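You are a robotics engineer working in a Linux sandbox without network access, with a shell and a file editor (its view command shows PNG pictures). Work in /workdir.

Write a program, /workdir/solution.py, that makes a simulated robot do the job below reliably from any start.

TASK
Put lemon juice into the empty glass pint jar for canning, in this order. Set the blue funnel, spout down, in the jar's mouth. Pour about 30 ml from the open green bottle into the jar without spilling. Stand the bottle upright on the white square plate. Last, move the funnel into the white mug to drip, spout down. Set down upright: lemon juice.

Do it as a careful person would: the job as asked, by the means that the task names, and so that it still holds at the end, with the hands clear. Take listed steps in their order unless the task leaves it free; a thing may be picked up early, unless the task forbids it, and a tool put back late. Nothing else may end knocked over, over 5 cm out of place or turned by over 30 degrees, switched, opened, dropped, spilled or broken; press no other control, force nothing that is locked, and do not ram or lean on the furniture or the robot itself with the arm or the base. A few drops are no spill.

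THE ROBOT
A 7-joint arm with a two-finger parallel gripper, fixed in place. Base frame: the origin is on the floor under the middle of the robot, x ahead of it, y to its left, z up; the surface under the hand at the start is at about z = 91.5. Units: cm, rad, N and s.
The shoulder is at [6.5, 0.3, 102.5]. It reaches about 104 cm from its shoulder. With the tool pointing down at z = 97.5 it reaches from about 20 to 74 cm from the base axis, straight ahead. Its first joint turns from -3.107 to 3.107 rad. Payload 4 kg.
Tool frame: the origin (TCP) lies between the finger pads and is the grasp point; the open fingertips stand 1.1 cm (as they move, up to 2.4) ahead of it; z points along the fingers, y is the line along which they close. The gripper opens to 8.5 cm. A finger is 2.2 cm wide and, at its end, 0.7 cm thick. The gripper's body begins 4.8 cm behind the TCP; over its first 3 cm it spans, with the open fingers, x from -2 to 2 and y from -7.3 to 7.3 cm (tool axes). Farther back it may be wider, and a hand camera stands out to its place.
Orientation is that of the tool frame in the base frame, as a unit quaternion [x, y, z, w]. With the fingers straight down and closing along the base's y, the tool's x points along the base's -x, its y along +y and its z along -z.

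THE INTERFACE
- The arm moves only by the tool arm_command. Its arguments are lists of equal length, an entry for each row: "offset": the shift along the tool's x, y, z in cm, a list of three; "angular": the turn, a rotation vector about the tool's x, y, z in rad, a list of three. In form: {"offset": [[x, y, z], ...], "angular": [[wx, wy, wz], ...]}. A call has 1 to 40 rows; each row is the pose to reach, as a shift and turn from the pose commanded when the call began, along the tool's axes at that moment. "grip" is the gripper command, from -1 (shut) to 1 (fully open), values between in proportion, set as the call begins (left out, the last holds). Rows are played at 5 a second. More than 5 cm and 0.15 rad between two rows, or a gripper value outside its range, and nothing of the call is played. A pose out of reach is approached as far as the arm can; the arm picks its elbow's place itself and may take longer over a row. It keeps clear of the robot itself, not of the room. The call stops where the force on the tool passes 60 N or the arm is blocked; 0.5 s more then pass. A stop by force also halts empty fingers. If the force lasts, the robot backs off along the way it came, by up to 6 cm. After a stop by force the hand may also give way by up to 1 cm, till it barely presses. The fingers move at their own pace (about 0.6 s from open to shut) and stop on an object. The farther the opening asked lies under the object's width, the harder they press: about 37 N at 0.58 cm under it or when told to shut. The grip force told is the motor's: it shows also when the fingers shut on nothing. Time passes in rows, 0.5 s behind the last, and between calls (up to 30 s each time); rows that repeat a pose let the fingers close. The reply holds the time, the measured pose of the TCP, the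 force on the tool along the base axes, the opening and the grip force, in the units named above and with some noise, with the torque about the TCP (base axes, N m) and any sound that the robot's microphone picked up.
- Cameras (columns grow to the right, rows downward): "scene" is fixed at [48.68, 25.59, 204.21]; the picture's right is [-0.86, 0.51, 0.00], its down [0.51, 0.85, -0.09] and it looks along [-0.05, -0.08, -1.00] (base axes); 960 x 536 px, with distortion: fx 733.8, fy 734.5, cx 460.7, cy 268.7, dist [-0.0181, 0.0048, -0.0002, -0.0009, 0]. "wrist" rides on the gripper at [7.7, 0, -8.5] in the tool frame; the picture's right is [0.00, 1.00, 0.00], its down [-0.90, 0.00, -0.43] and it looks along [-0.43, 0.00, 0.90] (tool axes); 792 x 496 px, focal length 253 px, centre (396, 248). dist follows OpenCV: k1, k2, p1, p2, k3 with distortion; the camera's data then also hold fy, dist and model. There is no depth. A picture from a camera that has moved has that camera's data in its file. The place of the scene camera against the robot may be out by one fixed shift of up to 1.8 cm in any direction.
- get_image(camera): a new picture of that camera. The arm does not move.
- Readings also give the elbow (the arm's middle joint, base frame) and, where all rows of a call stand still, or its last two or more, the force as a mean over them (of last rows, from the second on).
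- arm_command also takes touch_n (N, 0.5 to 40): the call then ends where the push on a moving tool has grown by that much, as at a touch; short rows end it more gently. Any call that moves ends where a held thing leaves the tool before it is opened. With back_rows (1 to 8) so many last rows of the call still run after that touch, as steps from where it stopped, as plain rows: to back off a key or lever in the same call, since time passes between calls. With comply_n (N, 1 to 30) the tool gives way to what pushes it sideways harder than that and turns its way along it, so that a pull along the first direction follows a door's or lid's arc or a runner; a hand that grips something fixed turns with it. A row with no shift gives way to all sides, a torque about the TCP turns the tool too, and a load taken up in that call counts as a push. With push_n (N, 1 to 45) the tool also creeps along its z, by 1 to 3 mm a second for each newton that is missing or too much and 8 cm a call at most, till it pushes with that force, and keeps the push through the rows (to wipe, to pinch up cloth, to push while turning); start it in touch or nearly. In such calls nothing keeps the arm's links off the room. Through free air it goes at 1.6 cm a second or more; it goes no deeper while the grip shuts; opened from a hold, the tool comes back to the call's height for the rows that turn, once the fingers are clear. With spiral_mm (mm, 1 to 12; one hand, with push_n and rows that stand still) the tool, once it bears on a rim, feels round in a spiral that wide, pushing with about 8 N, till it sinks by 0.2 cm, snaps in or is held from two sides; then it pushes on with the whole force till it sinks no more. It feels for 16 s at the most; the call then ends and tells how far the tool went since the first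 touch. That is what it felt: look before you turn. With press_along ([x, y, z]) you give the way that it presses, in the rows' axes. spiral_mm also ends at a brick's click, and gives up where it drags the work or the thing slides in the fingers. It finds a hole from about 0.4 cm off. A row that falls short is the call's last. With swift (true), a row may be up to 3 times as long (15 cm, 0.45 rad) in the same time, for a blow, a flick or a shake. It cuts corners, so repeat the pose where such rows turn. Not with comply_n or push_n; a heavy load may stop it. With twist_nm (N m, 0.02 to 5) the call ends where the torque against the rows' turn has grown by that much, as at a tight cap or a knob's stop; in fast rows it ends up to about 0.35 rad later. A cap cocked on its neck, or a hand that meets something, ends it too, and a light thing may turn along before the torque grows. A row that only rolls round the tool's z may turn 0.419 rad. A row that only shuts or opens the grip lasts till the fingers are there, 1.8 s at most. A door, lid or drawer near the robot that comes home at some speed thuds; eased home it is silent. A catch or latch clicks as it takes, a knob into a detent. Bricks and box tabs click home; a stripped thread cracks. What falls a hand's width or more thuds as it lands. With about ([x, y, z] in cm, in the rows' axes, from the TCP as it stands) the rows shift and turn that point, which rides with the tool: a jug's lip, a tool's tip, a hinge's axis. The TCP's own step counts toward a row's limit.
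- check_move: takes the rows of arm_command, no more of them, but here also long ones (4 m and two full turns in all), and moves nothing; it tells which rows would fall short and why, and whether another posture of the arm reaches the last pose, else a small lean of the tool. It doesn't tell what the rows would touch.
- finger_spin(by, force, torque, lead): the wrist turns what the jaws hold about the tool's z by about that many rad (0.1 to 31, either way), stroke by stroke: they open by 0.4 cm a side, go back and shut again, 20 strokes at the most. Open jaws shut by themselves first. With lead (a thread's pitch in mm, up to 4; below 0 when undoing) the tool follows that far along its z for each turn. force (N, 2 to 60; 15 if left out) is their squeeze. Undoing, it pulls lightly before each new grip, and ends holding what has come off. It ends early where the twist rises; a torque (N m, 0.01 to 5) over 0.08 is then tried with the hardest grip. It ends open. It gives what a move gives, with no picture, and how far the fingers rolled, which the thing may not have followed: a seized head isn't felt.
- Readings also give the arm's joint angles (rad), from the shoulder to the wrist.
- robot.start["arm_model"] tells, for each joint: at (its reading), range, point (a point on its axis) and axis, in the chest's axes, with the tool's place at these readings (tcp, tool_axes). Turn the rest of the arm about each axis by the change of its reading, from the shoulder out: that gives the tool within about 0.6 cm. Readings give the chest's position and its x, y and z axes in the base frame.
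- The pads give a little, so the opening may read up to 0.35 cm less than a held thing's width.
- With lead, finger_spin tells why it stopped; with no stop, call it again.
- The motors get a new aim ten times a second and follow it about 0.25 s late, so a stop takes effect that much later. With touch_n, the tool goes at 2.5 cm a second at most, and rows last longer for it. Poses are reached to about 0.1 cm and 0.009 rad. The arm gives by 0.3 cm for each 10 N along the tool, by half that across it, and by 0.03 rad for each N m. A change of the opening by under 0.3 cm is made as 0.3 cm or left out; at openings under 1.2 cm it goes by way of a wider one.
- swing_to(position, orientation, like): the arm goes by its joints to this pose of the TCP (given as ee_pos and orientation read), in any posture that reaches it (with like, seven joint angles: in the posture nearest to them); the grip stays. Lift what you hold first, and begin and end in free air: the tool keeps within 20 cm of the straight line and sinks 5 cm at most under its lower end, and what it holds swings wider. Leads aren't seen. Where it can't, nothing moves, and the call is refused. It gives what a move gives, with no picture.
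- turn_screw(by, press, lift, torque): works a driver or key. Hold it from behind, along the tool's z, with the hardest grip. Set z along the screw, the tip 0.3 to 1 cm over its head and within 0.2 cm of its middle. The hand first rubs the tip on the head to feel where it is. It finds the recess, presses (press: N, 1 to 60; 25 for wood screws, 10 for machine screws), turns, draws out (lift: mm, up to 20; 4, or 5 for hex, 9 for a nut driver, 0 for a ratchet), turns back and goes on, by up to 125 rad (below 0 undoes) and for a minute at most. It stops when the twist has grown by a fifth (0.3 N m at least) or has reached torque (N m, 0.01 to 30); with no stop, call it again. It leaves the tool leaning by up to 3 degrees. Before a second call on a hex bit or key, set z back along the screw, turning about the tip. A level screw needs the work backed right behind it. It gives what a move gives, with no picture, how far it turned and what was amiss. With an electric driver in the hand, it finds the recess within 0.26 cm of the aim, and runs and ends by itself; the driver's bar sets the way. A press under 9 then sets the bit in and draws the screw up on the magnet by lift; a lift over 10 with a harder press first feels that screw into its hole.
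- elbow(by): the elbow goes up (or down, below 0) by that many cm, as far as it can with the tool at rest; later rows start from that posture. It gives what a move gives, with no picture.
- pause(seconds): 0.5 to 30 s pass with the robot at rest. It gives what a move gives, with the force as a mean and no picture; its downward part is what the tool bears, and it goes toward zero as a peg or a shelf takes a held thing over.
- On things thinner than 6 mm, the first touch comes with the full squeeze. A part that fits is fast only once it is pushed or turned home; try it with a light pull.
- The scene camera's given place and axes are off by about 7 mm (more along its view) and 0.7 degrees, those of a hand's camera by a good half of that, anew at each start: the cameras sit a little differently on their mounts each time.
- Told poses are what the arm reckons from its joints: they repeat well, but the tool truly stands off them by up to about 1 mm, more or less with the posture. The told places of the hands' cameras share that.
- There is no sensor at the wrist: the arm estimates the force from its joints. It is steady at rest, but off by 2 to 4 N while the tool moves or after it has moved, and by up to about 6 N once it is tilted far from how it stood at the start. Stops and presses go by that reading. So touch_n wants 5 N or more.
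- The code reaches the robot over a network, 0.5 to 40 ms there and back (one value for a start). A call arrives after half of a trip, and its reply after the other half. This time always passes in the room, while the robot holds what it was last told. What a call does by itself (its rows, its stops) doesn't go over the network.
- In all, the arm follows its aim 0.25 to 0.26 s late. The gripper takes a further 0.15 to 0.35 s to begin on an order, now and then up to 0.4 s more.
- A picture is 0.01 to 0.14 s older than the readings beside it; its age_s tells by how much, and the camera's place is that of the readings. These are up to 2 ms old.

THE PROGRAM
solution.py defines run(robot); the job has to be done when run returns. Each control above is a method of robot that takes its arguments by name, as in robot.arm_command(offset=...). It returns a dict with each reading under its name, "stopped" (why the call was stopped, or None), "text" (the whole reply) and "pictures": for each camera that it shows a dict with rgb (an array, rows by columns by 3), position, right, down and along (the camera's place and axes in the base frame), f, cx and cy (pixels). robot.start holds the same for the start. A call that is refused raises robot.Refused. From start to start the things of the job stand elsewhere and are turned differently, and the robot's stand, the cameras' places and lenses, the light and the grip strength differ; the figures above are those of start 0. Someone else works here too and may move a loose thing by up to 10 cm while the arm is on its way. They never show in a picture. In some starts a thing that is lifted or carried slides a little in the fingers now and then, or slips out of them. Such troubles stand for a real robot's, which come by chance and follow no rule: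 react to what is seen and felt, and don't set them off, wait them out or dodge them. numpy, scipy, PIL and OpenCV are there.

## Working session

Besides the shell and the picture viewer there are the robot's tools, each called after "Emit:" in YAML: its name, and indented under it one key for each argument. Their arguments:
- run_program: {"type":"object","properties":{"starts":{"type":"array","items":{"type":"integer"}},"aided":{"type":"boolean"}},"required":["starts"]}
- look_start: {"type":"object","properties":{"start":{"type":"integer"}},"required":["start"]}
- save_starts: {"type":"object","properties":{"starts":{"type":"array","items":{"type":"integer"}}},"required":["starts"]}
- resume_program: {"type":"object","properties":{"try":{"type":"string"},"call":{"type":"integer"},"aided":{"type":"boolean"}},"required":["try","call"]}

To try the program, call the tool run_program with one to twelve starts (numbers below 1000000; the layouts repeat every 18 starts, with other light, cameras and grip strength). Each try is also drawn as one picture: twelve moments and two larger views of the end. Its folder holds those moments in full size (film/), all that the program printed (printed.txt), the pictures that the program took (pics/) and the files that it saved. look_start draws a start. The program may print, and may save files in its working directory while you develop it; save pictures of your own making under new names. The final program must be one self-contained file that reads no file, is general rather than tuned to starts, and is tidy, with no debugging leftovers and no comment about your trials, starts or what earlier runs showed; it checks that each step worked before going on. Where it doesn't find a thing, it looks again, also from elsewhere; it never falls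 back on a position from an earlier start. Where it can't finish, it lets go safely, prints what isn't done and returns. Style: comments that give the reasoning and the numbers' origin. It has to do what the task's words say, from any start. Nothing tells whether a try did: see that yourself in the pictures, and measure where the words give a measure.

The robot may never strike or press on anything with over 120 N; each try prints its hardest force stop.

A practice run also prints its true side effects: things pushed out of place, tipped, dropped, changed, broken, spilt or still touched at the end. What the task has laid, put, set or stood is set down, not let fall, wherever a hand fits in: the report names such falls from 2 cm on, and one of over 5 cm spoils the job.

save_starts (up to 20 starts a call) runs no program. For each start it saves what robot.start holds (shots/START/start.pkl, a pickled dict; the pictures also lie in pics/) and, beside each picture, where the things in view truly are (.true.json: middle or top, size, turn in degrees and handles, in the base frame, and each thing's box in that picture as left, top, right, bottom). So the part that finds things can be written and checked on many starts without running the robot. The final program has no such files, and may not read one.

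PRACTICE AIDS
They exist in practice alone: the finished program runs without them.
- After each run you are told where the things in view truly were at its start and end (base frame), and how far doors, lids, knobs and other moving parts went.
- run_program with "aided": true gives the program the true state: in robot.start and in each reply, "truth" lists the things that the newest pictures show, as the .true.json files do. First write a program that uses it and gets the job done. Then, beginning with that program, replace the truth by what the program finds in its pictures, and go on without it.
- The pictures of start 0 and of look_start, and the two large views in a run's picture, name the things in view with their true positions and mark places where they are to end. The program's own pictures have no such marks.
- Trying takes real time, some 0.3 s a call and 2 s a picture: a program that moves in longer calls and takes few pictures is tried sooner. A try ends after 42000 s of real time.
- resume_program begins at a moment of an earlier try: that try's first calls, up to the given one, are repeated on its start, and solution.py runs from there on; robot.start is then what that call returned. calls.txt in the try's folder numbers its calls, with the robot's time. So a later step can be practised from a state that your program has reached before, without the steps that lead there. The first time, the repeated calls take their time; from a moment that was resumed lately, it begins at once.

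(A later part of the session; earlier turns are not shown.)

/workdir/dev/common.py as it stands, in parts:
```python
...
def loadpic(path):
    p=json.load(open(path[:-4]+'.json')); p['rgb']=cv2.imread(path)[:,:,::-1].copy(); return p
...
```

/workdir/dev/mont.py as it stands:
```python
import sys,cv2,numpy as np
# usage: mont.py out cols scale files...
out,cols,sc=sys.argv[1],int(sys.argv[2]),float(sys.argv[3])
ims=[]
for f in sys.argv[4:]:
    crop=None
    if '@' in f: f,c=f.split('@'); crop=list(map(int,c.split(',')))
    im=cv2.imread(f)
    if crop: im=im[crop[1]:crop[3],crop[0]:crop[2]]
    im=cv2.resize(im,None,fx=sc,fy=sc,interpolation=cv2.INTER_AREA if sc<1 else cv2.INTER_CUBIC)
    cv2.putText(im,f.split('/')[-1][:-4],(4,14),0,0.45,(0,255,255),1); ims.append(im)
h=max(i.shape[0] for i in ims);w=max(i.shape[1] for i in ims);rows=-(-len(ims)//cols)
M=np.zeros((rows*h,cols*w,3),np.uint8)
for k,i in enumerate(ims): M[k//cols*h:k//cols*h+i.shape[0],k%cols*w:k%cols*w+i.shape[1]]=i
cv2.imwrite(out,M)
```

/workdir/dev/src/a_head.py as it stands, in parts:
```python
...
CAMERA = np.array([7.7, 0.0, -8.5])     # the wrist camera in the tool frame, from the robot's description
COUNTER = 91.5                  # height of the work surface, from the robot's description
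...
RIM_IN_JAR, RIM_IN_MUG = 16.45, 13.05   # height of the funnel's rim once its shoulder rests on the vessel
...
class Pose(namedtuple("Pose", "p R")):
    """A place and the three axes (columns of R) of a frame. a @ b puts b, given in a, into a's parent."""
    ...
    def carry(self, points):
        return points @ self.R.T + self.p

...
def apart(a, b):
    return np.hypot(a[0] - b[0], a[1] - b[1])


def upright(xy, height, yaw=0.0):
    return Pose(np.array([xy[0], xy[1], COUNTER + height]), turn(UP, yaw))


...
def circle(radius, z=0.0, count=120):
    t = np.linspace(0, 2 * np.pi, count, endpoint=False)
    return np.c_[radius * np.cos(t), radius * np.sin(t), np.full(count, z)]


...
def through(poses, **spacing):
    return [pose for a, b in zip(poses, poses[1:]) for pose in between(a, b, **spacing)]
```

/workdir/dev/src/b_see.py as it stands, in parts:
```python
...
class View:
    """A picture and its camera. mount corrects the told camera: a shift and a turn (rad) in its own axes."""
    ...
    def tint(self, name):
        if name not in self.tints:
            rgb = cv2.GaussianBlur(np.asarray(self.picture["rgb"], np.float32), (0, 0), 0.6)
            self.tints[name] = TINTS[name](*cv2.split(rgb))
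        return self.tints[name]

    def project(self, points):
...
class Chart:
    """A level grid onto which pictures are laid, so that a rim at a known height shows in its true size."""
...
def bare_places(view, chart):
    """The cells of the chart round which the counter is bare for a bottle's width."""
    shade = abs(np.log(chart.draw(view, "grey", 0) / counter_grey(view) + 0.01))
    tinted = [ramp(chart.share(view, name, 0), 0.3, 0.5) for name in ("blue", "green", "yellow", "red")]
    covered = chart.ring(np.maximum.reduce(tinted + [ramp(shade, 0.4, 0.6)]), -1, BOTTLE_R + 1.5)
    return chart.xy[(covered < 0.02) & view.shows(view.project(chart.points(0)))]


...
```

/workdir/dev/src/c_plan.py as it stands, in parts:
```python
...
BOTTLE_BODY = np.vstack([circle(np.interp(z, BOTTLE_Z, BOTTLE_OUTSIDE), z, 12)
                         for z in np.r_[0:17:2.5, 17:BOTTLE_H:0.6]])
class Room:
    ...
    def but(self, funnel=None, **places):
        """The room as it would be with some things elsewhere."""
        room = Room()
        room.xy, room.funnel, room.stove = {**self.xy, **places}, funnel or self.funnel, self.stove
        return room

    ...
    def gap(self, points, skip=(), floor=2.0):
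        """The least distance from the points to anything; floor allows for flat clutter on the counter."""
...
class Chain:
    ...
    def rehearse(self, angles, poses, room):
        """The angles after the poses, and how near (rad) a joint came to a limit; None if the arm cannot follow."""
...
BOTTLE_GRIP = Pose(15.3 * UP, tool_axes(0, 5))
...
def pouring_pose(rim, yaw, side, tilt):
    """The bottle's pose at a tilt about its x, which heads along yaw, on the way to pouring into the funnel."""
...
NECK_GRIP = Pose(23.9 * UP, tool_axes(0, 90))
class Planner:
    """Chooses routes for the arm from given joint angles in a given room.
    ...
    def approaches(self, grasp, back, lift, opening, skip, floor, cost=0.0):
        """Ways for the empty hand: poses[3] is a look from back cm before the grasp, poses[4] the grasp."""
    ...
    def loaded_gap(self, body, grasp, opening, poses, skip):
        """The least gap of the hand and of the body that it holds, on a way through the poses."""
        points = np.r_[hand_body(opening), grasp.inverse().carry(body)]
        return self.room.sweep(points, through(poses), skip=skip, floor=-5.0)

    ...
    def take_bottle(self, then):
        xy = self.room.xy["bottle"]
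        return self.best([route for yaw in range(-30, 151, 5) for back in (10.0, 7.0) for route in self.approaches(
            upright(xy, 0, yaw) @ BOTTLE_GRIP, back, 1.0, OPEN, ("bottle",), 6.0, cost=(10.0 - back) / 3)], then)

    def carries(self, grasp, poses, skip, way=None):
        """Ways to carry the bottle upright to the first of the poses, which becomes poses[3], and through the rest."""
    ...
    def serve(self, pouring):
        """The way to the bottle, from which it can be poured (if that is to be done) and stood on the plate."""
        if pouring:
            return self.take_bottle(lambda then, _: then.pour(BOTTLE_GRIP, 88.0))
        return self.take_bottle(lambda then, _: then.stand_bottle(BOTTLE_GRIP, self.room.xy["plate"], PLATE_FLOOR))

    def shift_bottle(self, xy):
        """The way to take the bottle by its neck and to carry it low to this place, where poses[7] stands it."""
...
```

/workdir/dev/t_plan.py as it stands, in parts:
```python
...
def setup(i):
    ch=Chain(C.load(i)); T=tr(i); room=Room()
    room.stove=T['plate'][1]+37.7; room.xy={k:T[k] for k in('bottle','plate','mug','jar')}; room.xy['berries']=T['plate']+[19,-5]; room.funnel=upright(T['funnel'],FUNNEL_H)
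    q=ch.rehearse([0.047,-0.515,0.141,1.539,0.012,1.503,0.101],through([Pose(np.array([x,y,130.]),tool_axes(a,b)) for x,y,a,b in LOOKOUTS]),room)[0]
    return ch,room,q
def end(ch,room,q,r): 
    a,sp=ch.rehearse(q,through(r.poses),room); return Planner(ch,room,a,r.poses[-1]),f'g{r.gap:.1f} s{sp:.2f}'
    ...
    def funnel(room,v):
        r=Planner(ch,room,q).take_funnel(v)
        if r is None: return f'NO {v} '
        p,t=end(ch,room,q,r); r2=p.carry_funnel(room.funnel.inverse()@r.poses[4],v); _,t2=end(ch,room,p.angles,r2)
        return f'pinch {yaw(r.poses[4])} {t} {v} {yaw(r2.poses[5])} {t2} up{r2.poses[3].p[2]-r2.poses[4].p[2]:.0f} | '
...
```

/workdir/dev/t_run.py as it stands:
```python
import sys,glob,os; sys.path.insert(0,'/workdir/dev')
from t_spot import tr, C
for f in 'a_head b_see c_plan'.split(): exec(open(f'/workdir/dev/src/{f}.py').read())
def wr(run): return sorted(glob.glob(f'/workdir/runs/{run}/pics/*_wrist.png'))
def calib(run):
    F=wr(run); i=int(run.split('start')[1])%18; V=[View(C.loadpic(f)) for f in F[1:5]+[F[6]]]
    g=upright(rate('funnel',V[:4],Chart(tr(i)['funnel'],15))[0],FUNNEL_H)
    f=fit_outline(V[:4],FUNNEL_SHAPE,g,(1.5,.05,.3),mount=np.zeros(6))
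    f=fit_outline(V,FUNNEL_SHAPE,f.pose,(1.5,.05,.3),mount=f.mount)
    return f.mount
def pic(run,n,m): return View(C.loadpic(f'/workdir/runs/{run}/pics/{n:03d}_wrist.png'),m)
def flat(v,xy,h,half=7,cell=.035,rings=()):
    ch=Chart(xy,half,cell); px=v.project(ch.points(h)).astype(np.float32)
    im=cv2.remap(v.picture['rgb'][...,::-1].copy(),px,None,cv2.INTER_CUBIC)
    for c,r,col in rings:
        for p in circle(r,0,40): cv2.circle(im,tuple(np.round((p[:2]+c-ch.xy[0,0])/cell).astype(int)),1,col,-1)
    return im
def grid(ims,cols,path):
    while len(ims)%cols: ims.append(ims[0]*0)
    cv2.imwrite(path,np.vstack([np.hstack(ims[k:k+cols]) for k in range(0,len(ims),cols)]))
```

View /tmp/m.png

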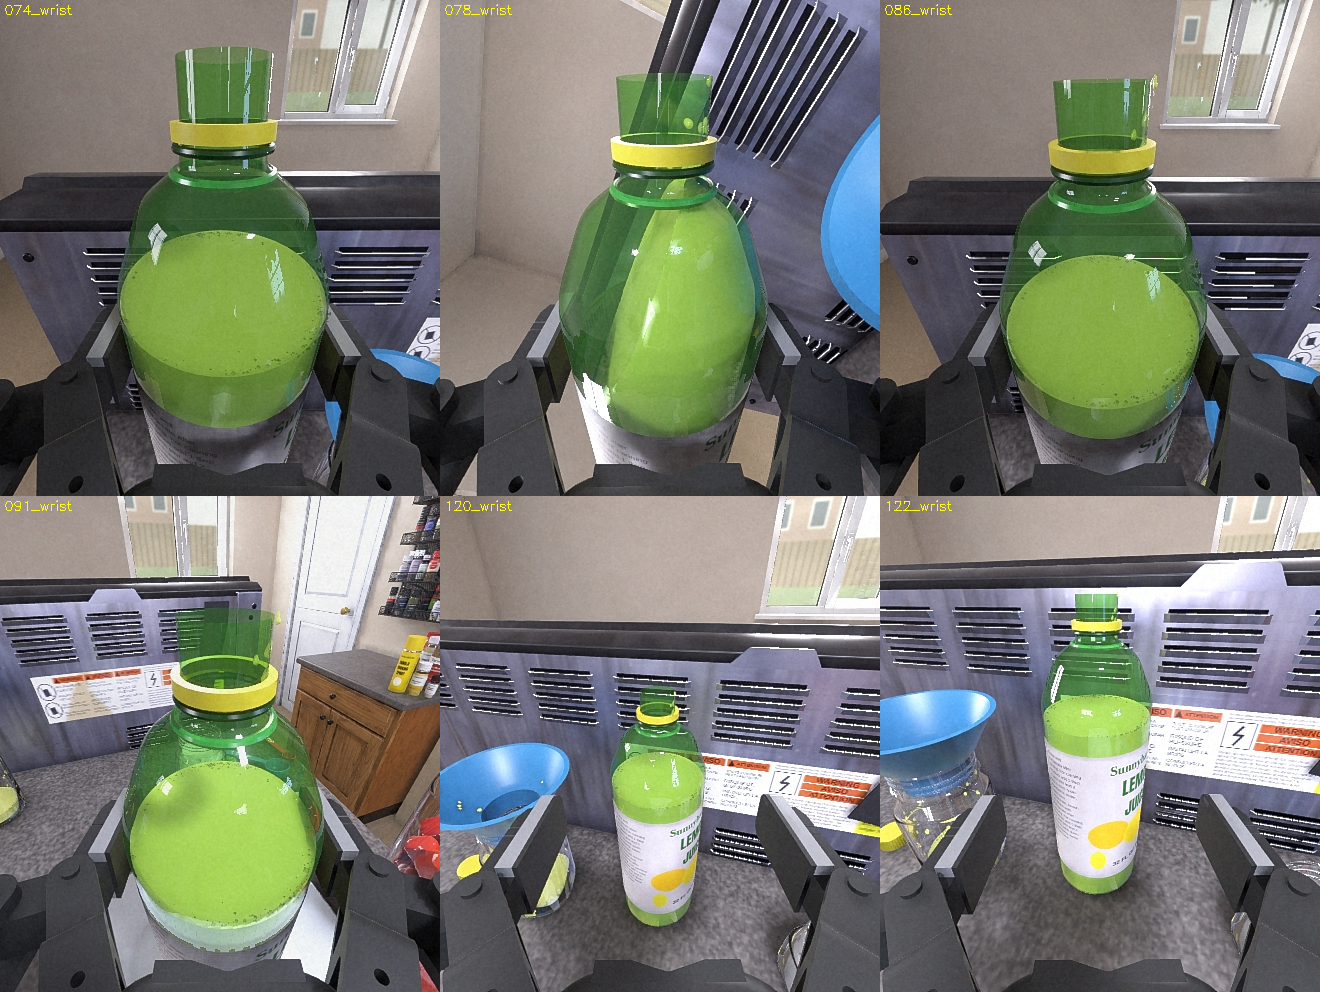

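```bash
cd /workdir/dev; cat > /tmp/r.py <<'E'
import os,time; os.chdir('/workdir/dev')
from t_plan import *
ELBOW_OUT = [-1.39, 0.51, -1.22, 1.54, -0.95, 1.35, 1.68]
ims=[]
for i in (0,2,10):
    ch,room,q=setup(i); v=View(C.loadpic(glob.glob(f'../runs/009_start{i}/pics/00[1-9]_scene.png')[0]))
    places=bare_places(v,Chart(room.xy['bottle'],30,.5)); im=v.picture['rgb'][...,::-1].copy()
    for p in v.project(np.c_[places,np.full(len(places),COUNTER)]): cv2.circle(im,tuple(p.astype(int)),1,(0,0,255),-1)
    ims.append(im[:,150:800]); tried=[]
    for xy in sorted(places, key=lambda xy: apart(xy, room.xy["bottle"])):
        if (apart(xy, room.xy["jar"]) > 17.0 and 35.0 < xy[0] < 72.0 and all(apart(xy, t) > 4.0 for t in tried)
                    and room.gap(upright(xy, 0.1).carry(BOTTLE_BODY), skip=("bottle",), floor=-5.0) > 2.5):
            tried.append(xy); r=Planner(ch,room,q).shift_bottle(xy); r2=Planner(ch,room.but(upright(room.xy['jar'],RIM_IN_JAR),bottle=xy),ELBOW_OUT).serve(True)
            print(i,xy,r and round(r.gap,1),r2 and round(r2.gap,1))
            if len(tried)>3: break
cv2.imwrite('/tmp/m.png',np.hstack(ims))
E
sed -i '1a import glob' /tmp/r.py; PYTHONPATH=. python /tmp/r.py
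```

```text
Traceback (most recent call last):
  File "/tmp/r.py", line 3, in <module>
    from t_plan import *
  File "/workdir/dev/t_plan.py", line 2, in <module>
    from t_spot import tr, C
  File "/workdir/dev/t_spot.py", line 1, in <module>
    import common as C, sys, time
  File "/workdir/dev/common.py", line 1, in <module>
    import numpy as np, cv2, json, pickle
ModuleNotFoundError: No module named 'cv2'
```

View /tmp/m.png

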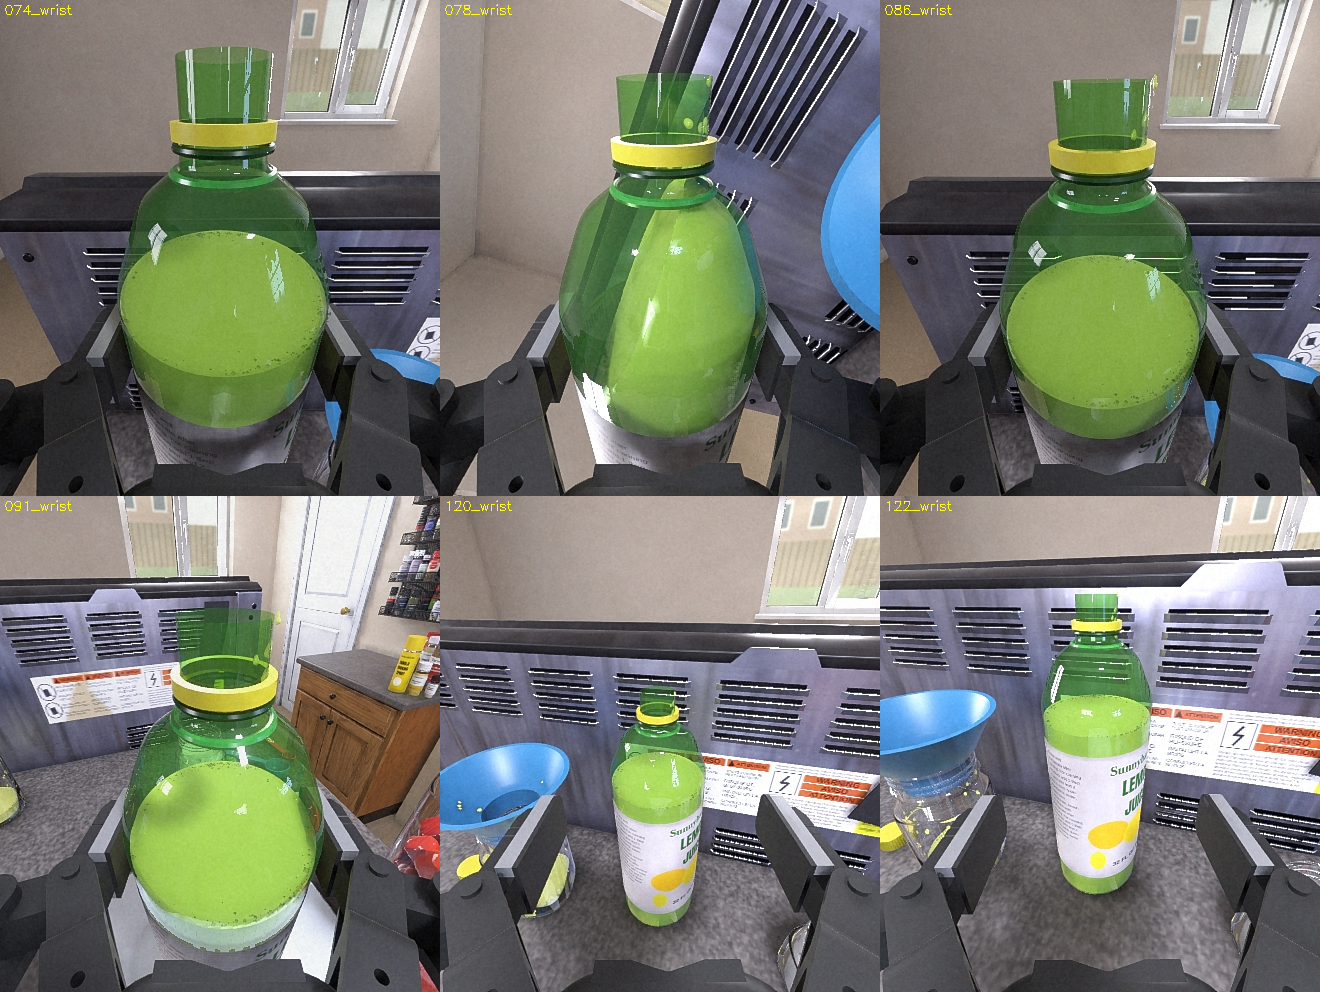

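```bash
cd /workdir/dev; cp /tmp/r.py t_reloc.py; python t_reloc.py && python mont.py /tmp/m2.png 1 0.7 /tmp/m.png
```

```text
0 [62.5 33. ] None None
0 [66.  29.5] None None
0 [66.5 33.5] None None
0 [68.5 26. ] None None
2 [61.9 27.9] None 0.3
2 [64.9 24.9] None 1.8
2 [66.9 28.4] None 2.5
2 [66.9 21.4] None 2.5
10 [61.9 28.1] None None
10 [64.4 24.6] None None
10 [66.4 28.1] None None
10 [66.4 21.1] None None
```

View /tmp/m2.png

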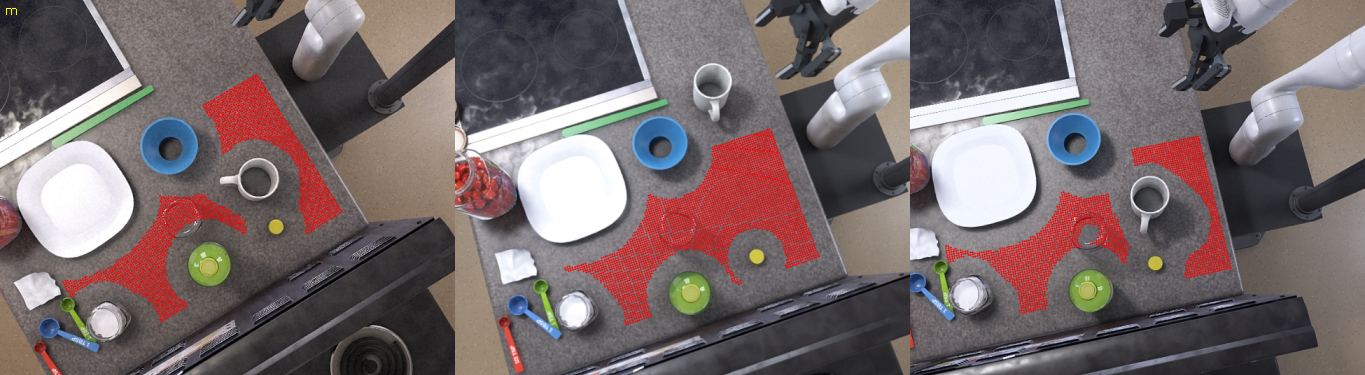

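```bash
cd /workdir/dev; cat > t_x.py <<'E'
from t_plan import *
ELBOW_OUT = [-1.39, 0.51, -1.22, 1.54, -0.95, 1.35, 1.68]
for i,xy in ((0,(66,29.5)),(10,(66.4,28.1))):
    ch,room,q=setup(i); P=Planner(ch,room,q)
    for yaw in range(-90,91,30):
        grip=upright((0,0),-COUNTER,yaw)@NECK_GRIP; g=upright(room.xy['bottle'],0)@grip
        R=P.approaches(g,7,3,6,('bottle',),6)
        print(i,yaw,[(round(r.gap,1),ch.rehearse(q,through(r.poses),room) is not None) for r in R],g.p)
    r2=room.but(upright(room.xy['jar'],RIM_IN_JAR),bottle=np.array(xy)); P=Planner(ch,r2,ELBOW_OUT)
    r=P.take_bottle(None); print(r and (yaw_:=r.gap))
    p,t=end(ch,r2,P.angles,r); tilts=np.linspace(0,88,15)
    for way in ((y,s) for y in range(0,151,10) for s in (1,-1)):
        poses=[pouring_pose(r2.funnel.p,*way,t)@BOTTLE_GRIP for t in tilts]
        g=p.loaded_gap(BOTTLE_BODY,BOTTLE_GRIP,7,poses,('bottle','funnel','jar'))
        R=p.carries(BOTTLE_GRIP,poses+poses[:1],('funnel','jar'),way)
        print(way,round(g,1),[(round(r.gap,1),(ch.rehearse(p.angles,through(r.poses),r2) or (0,0))[1].__round__(2)) for r in R],end='; ')
    print()
E
python t_x.py | sed 's/np.float64//g'
```

```text
0 -90 [((5.8), False), ((5.8), False)] [ 52.5  29.  115.4]
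0 -60 [((5.7), False), ((5.7), False)] [ 52.5  29.  115.4]
0 -30 [((3.8), False), ((3.8), False)] [ 52.5  29.  115.4]
0 0 [((3.9), False), ((3.9), False)] [ 52.5  29.  115.4]
0 30 [((3.8), False), ((3.8), False)] [ 52.5  29.  115.4]
0 60 [((4.7), False), ((4.7), False)] [ 52.5  29.  115.4]
0 90 [((4.6), False), ((4.6), False)] [ 52.5  29.  115.4]
1.5484964934097185
(0, 1) -4.6 []; (0, -1) 4.8 [(0, 0), ((2.5), 0)]; (10, 1) -4.4 []; (10, -1) 5.8 [(0, 0), ((2.5), 0)]; (20, 1) -3.9 []; (20, -1) 6.6 [(0, 0), ((2.5), 0)]; (30, 1) -2.6 []; (30, -1) 7.2 [(0, 0), ((2.5), 0)]; (40, 1) -0.6 []; (40, -1) 8.3 [((1.1), 0), ((2.6), 0)]; (50, 1) 1.1 [(0, 0), (0, 0)]; (50, -1) 8.2 [((1.9), 0), ((2.9), 0)]; (60, 1) 1.0 []; (60, -1) 8.0 [((2.5), 0), ((3.3), 0)]; (70, 1) 1.0 []; (70, -1) 8.1 [((3.0), 0), ((3.7), 0)]; (80, 1) 1.0 []; (80, -1) 8.3 [((3.4), 0), ((4.0), 0)]; (90, 1) 1.0 []; (90, -1) 8.4 [((3.4), 0), ((4.0), 0)]; (100, 1) 1.0 []; (100, -1) 8.5 [((3.4), 0), ((4.0), 0)]; (110, 1) 1.0 []; (110, -1) 4.4 [((3.4), 0), ((4.0), 0)]; (120, 1) 1.1 []; (120, -1) 2.0 [((2.1), 0), ((2.5), 0)]; (130, 1) 1.2 [(0, 0), ((1.8), 0)]; (130, -1) 1.2 [((1.8), 0), ((2.0), 0)]; (140, 1) 2.9 [(0, 0), ((2.5), 0)]; (140, -1) -0.6 []; (150, 1) 4.7 [(0, 0), ((2.5), 0)]; (150, -1) -2.6 []; 
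10 -90 [((4.6), False), ((4.6), False)] [ 50.9  28.1 115.4]
10 -60 [((1.6), False), ((1.6), False)] [ 50.9  28.1 115.4]
10 -30 [((0.4), False), ((0.4), False)] [ 50.9  28.1 115.4]
10 0 [((0.4), False), ((0.4), False)] [ 50.9  28.1 115.4]
10 30 [((0.4), False), ((0.4), False)] [ 50.9  28.1 115.4]
10 60 [((1.6), False), ((1.6), False)] [ 50.9  28.1 115.4]
10 90 [((4.4), False), ((4.4), False)] [ 50.9  28.1 115.4]
4.472438082123974
(0, 1) -7.0 []; (0, -1) 3.2 [(0, 0), ((2.5), 0)]; (10, 1) -6.8 []; (10, -1) 3.3 [(0, 0), ((2.5), 0)]; (20, 1) -6.3 []; (20, -1) 4.0 [(0, 0), ((2.5), 0)]; (30, 1) -5.0 []; (30, -1) 4.7 [((1.2), 0), ((2.6), 0)]; (40, 1) -3.0 []; (40, -1) 5.7 [((2.0), 0), ((3.0), 0)]; (50, 1) -0.4 []; (50, -1) 6.7 [((2.7), 0), ((3.5), 0)]; (60, 1) 1.1 [(0, 0), ((1.6), 0)]; (60, -1) 7.4 [((3.1), 0), ((3.8), 0)]; (70, 1) 1.0 []; (70, -1) 8.3 [((3.4), 0), ((4.0), 0)]; (80, 1) 1.0 []; (80, -1) 8.6 [((3.4), 0), ((4.0), 0)]; (90, 1) 1.0 []; (90, -1) 9.1 [((3.4), 0), ((4.0), 0)]; (100, 1) 1.0 []; (100, -1) 9.9 [((3.4), 0), ((4.0), 0)]; (110, 1) 1.0 []; (110, -1) 6.6 [((3.4), 0), ((4.0), 0)]; (120, 1) 1.0 []; (120, -1) 2.8 [((3.4), 0), ((3.8), 0)]; (130, 1) 1.0 []; (130, -1) -0.4 []; (140, 1) 1.0 []; (140, -1) -3.0 []; (150, 1) 1.0 [(0, 0), (0, 0)]; (150, -1) -5.0 []; 
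```

```bash
cd /workdir/runs; grep -n "survey\|Trying\|seated" 011_start5/printed.txt | cut -c1-110; grep -B3 -A6 "Trying" 011_start16/printed.txt | cut -c1-130 | head -36; python - <<'E'
import json
from PIL import Image
import glob
print(sorted(glob.glob('011_start16/film/*'))[:14])
E
```

```text
1:#11 survey t17 f[49.7  -6.74 97.26] bottle[37.61 11.74] plate[70.52 -6.24] berries[ 89.41 -11.82] mug[ 35.53
29:Trying again, as the spout does not go into the jar.
32:#74 survey t115 f[49.73 -6.72 97.44] bottle[37.86 11.79] plate[70.49 -6.32] berries[ 89.2  -11.77] mug[ 35.
60:Trying again, as the spout does not go into the jar.
63:#137 survey t213 f[49.77 -6.61 97.39] bottle[37.85 11.79] plate[70.48 -6.29] berries[ 89.59 -11.83] mug[ 35
91:Trying again, as the spout does not go into the jar.
94:#200 survey t309 f[49.74 -6.56 97.47] bottle[37.87 11.76] plate[70.49 -6.34] berries[ 88.99 -11.63] mug[ 35
101:Trying again, as there is no clear way to the jar.
103:#231 survey t374 f[51.07 -3.12 97.19] bottle[37.87 11.79] plate[70.44 -6.27] berries[ 89.41 -11.83] mug[ 3
131:Trying again, as the spout does not go into the jar.
134:#294 survey t467 f[51.04 -3.02 97.42] bottle[37.86 11.76] plate[70.48 -6.33] berries[ 89.18 -11.78] mug[ 3
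143:#314 seated [48.49 19.75]  T[48.3, 19.7, 97.9] tilt0 z[91.5, 104.3]
#51 held f [ 62.69  29.77 108.32] lean0.5 [-4.32 -4.13  0.83]  T[62.8, 29.7, 108.4] tilt1 z[105.4, 111.3]
  #53 STOP stopped in row 6: the force on the tool changed by as much as was aske [59.73, 24.43, 110.85]
#53 lower 2.1715670824032998
Trying again, as the spout does not go into the jar.
  #61 STOP stopped in row 5: the force on the tool changed by as much as was aske [38.72, -2.16, 98.44]
#61 lower 0.8568184361365212
#74 survey t123 f[43.26  2.2  97.24] bottle[48.63 31.4 ] plate[70.29  3.72] berries[89.15 -1.37] mug[31.22 20.77] jar[62.52 30.61]
route the funnel: gap3.7 cost6.4 
#76 funnel [43.25  2.14 94.34] lean0.5  T[43.2, 2.1, 94.4] tilt0 z[91.5, 97.3]
#78 funnel [43.28  2.26 94.37] lean0.1  T[43.2, 2.1, 94.4] tilt0 z[91.5, 97.3]
--
#114 held f [ 62.57  29.72 108.68] lean0.3 [-4.32 -4.2   0.94]  T[62.6, 29.6, 108.7] tilt0 z[105.8, 111.6]
  #116 STOP stopped in row 7: the force on the tool changed by as much as was aske [59.76, 24.48, 111.0]
#116 lower 2.213068832256198
Trying again, as the spout does not go into the jar.
  #123 STOP stopped in row 4: the held thing left the tool; the commanded pose is  [39.08, -1.83, 100.29]
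#124 lower None
#137 survey t226 f[47.47  6.96 97.25] bottle[48.64 31.39] plate[70.26  3.68] berries[89.18 -1.37] mug[31.31 20.69] jar[62.54 30.62
route the funnel: gap3.7 cost5.8 
#139 funnel [47.48  6.92 94.34] lean0.4  T[47.5, 6.8, 94.4] tilt0 z[91.5, 97.3]
Trying again, as the funnel has been moved.
#152 survey t254 f[43.1  13.18 97.23] bottle[48.61 31.36] plate[70.3   3.71] berries[89.16 -1.37] mug[31.28 20.7 ] jar[62.51 30.6 
route the funnel: gap3.7 cost5.6 
#154 funnel [43.11 13.12 94.32] lean0.3  T[43.1, 13.1, 94.4] tilt0 z[91.5, 97.3]
#156 funnel [43.1 13.2 94.4] lean0.3  T[43.1, 13.1, 94.4] tilt0 z[91.5, 97.3]
#161 held f [43.19 13.06 95.84] lean0.3 [-2.88 -4.88  0.1 ]  T[43.2, 12.9, 95.8] tilt1 z[92.8, 98.8]
route the jar: gap3.7 cost4.5 
['011_start16/film/00_0s.png', '011_start16/film/01_34s.png', '011_start16/film/02_62s.png', '011_start16/film/03_79s.png', '011_start16/film/04_104s.png', '011_start16/film/05_123s.png', '011_start16/film/06_165s.png', '011_start16/film/07_205s.png', '011_start16/film/08_248s.png', '011_start16/film/09_298s.png', '011_start16/film/10_362s.png', '011_start16/film/11_434s.png']
```

```bash
cd /workdir/runs; sed -n 94,104p 011_start5/printed.txt | cut -c1-150; sed -n 205,222p 011_start5/calls.txt | tr '\n' ';'; grep -c . 011_start16/calls.txt; sed -n 116,130p 011_start16/calls.txt | tr '\n' ';'; ls 011_start16/pics/*wrist.png | sed 's/.*\///; s/_wrist.png//' | sed -n 30,46p | tr '\n' ' '
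```

```text
#200 survey t309 f[49.74 -6.56 97.47] bottle[37.87 11.76] plate[70.49 -6.34] berries[ 88.99 -11.63] mug[ 35.65 -10.72] jar[48.24 19.89] st31.2
route the funnel: gap0.7 cost8.7 
#202 funnel [49.74 -6.53 94.4 ] lean0.3  T[49.7, -6.6, 94.4] tilt0 z[91.5, 97.3]
#204 funnel [49.73 -6.53 94.42] lean0.3  T[49.7, -6.6, 94.4] tilt0 z[91.5, 97.3]
#209 held f [48.88 -9.38 94.58] lean6.7 [0.44 8.69 1.13]  T[49.7, -6.3, 95.8] tilt1 z[92.8, 98.9]
route the jar: gap0.7 cost4.5 
#213 held f [ 55.04  16.18 108.88] lean0.4 [0.46 8.78 1.13]  T[51.8, 16.9, 110.0] tilt6 z[106.3, 113.7]
Trying again, as there is no clear way to the jar.
#218 lower None
#231 survey t374 f[51.07 -3.12 97.19] bottle[37.87 11.79] plate[70.44 -6.27] berries[ 89.41 -11.83] mug[ 35.62 -10.67] jar[48.32 19.89] st31.2
route the funnel: gap0.6 cost9.6 
205 323.5 s arm_command;206 326.6 s arm_command;207 328.4 s arm_command;208 329.7 s arm_command;209 329.7 s get_image;210 331.1 s arm_command;211 333.3 s arm_command;212 337.8 s arm_command;213 337.8 s get_image;214 339.1 s arm_command;215 344.2 s arm_command;216 346.3 s arm_command;217 348.4 s arm_command;218 349.9 s arm_command;219 351.6 s arm_command;220 354.0 s arm_command;221 359.3 s arm_command;222 361.6 s arm_command;248
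116 187.8 s arm_command;117 189.1 s arm_command;118 189.8 s arm_command;119 192.3 s arm_command;120 193.8 s arm_command;121 199.7 s arm_command;122 203.9 s arm_command;123 205.1 s arm_command;124 207.4 s arm_command;125 209.1 s arm_command;126 211.2 s arm_command;127 213.5 s arm_command;128 215.6 s arm_command;129 217.9 s swing_to;130 217.9 s get_image;132 137 157 159 161 163 166 168 173 175 177 179 182 184 189 194 197 
```

```bash
cd /workdir/dev; cat > t_held.py <<'E'
exec(open('t_run.py').read())
import re
def callpics(run):
    """call number -> picture file"""
    n=[int(l.split()[0]) for l in open(f'/workdir/runs/{run}/calls.txt') if 'get_image' in l]
    F=sorted(f for f in glob.glob(f'/workdir/runs/{run}/pics/*.png') if '/000_' not in f)
    assert len(n)==len(F); return dict(zip(n,F))
def toolpose(p):
    R=np.array([p['right'],p['down'],p['along']]).T@np.array([[0,1,0],[-.9063,0,-.4226],[-.4226,0,.9063]]); return Pose(np.array(p['position'])-R@CAMERA,R)
if __name__=='__main__':
    ims=[]
    for run,ns in (('011_start5',[209,213]),('011_start16',[87,237])):
        m=calib(run); cp=callpics(run)
        for n in ns:
            v=View(C.loadpic(cp[n]),m); im=v.picture['rgb'][...,::-1].copy(); t=v.tint('blue')
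            ims+= [im[100:420,150:640], cv2.cvtColor(np.clip(t*2+60,0,255).astype(np.uint8),cv2.COLOR_GRAY2BGR)[100:420,150:640]]
    grid(ims,4,'/tmp/m.png')
E
python t_held.py; python mont.py /tmp/m2.png 1 0.8 /tmp/m.png
```

```text
(no output)
```

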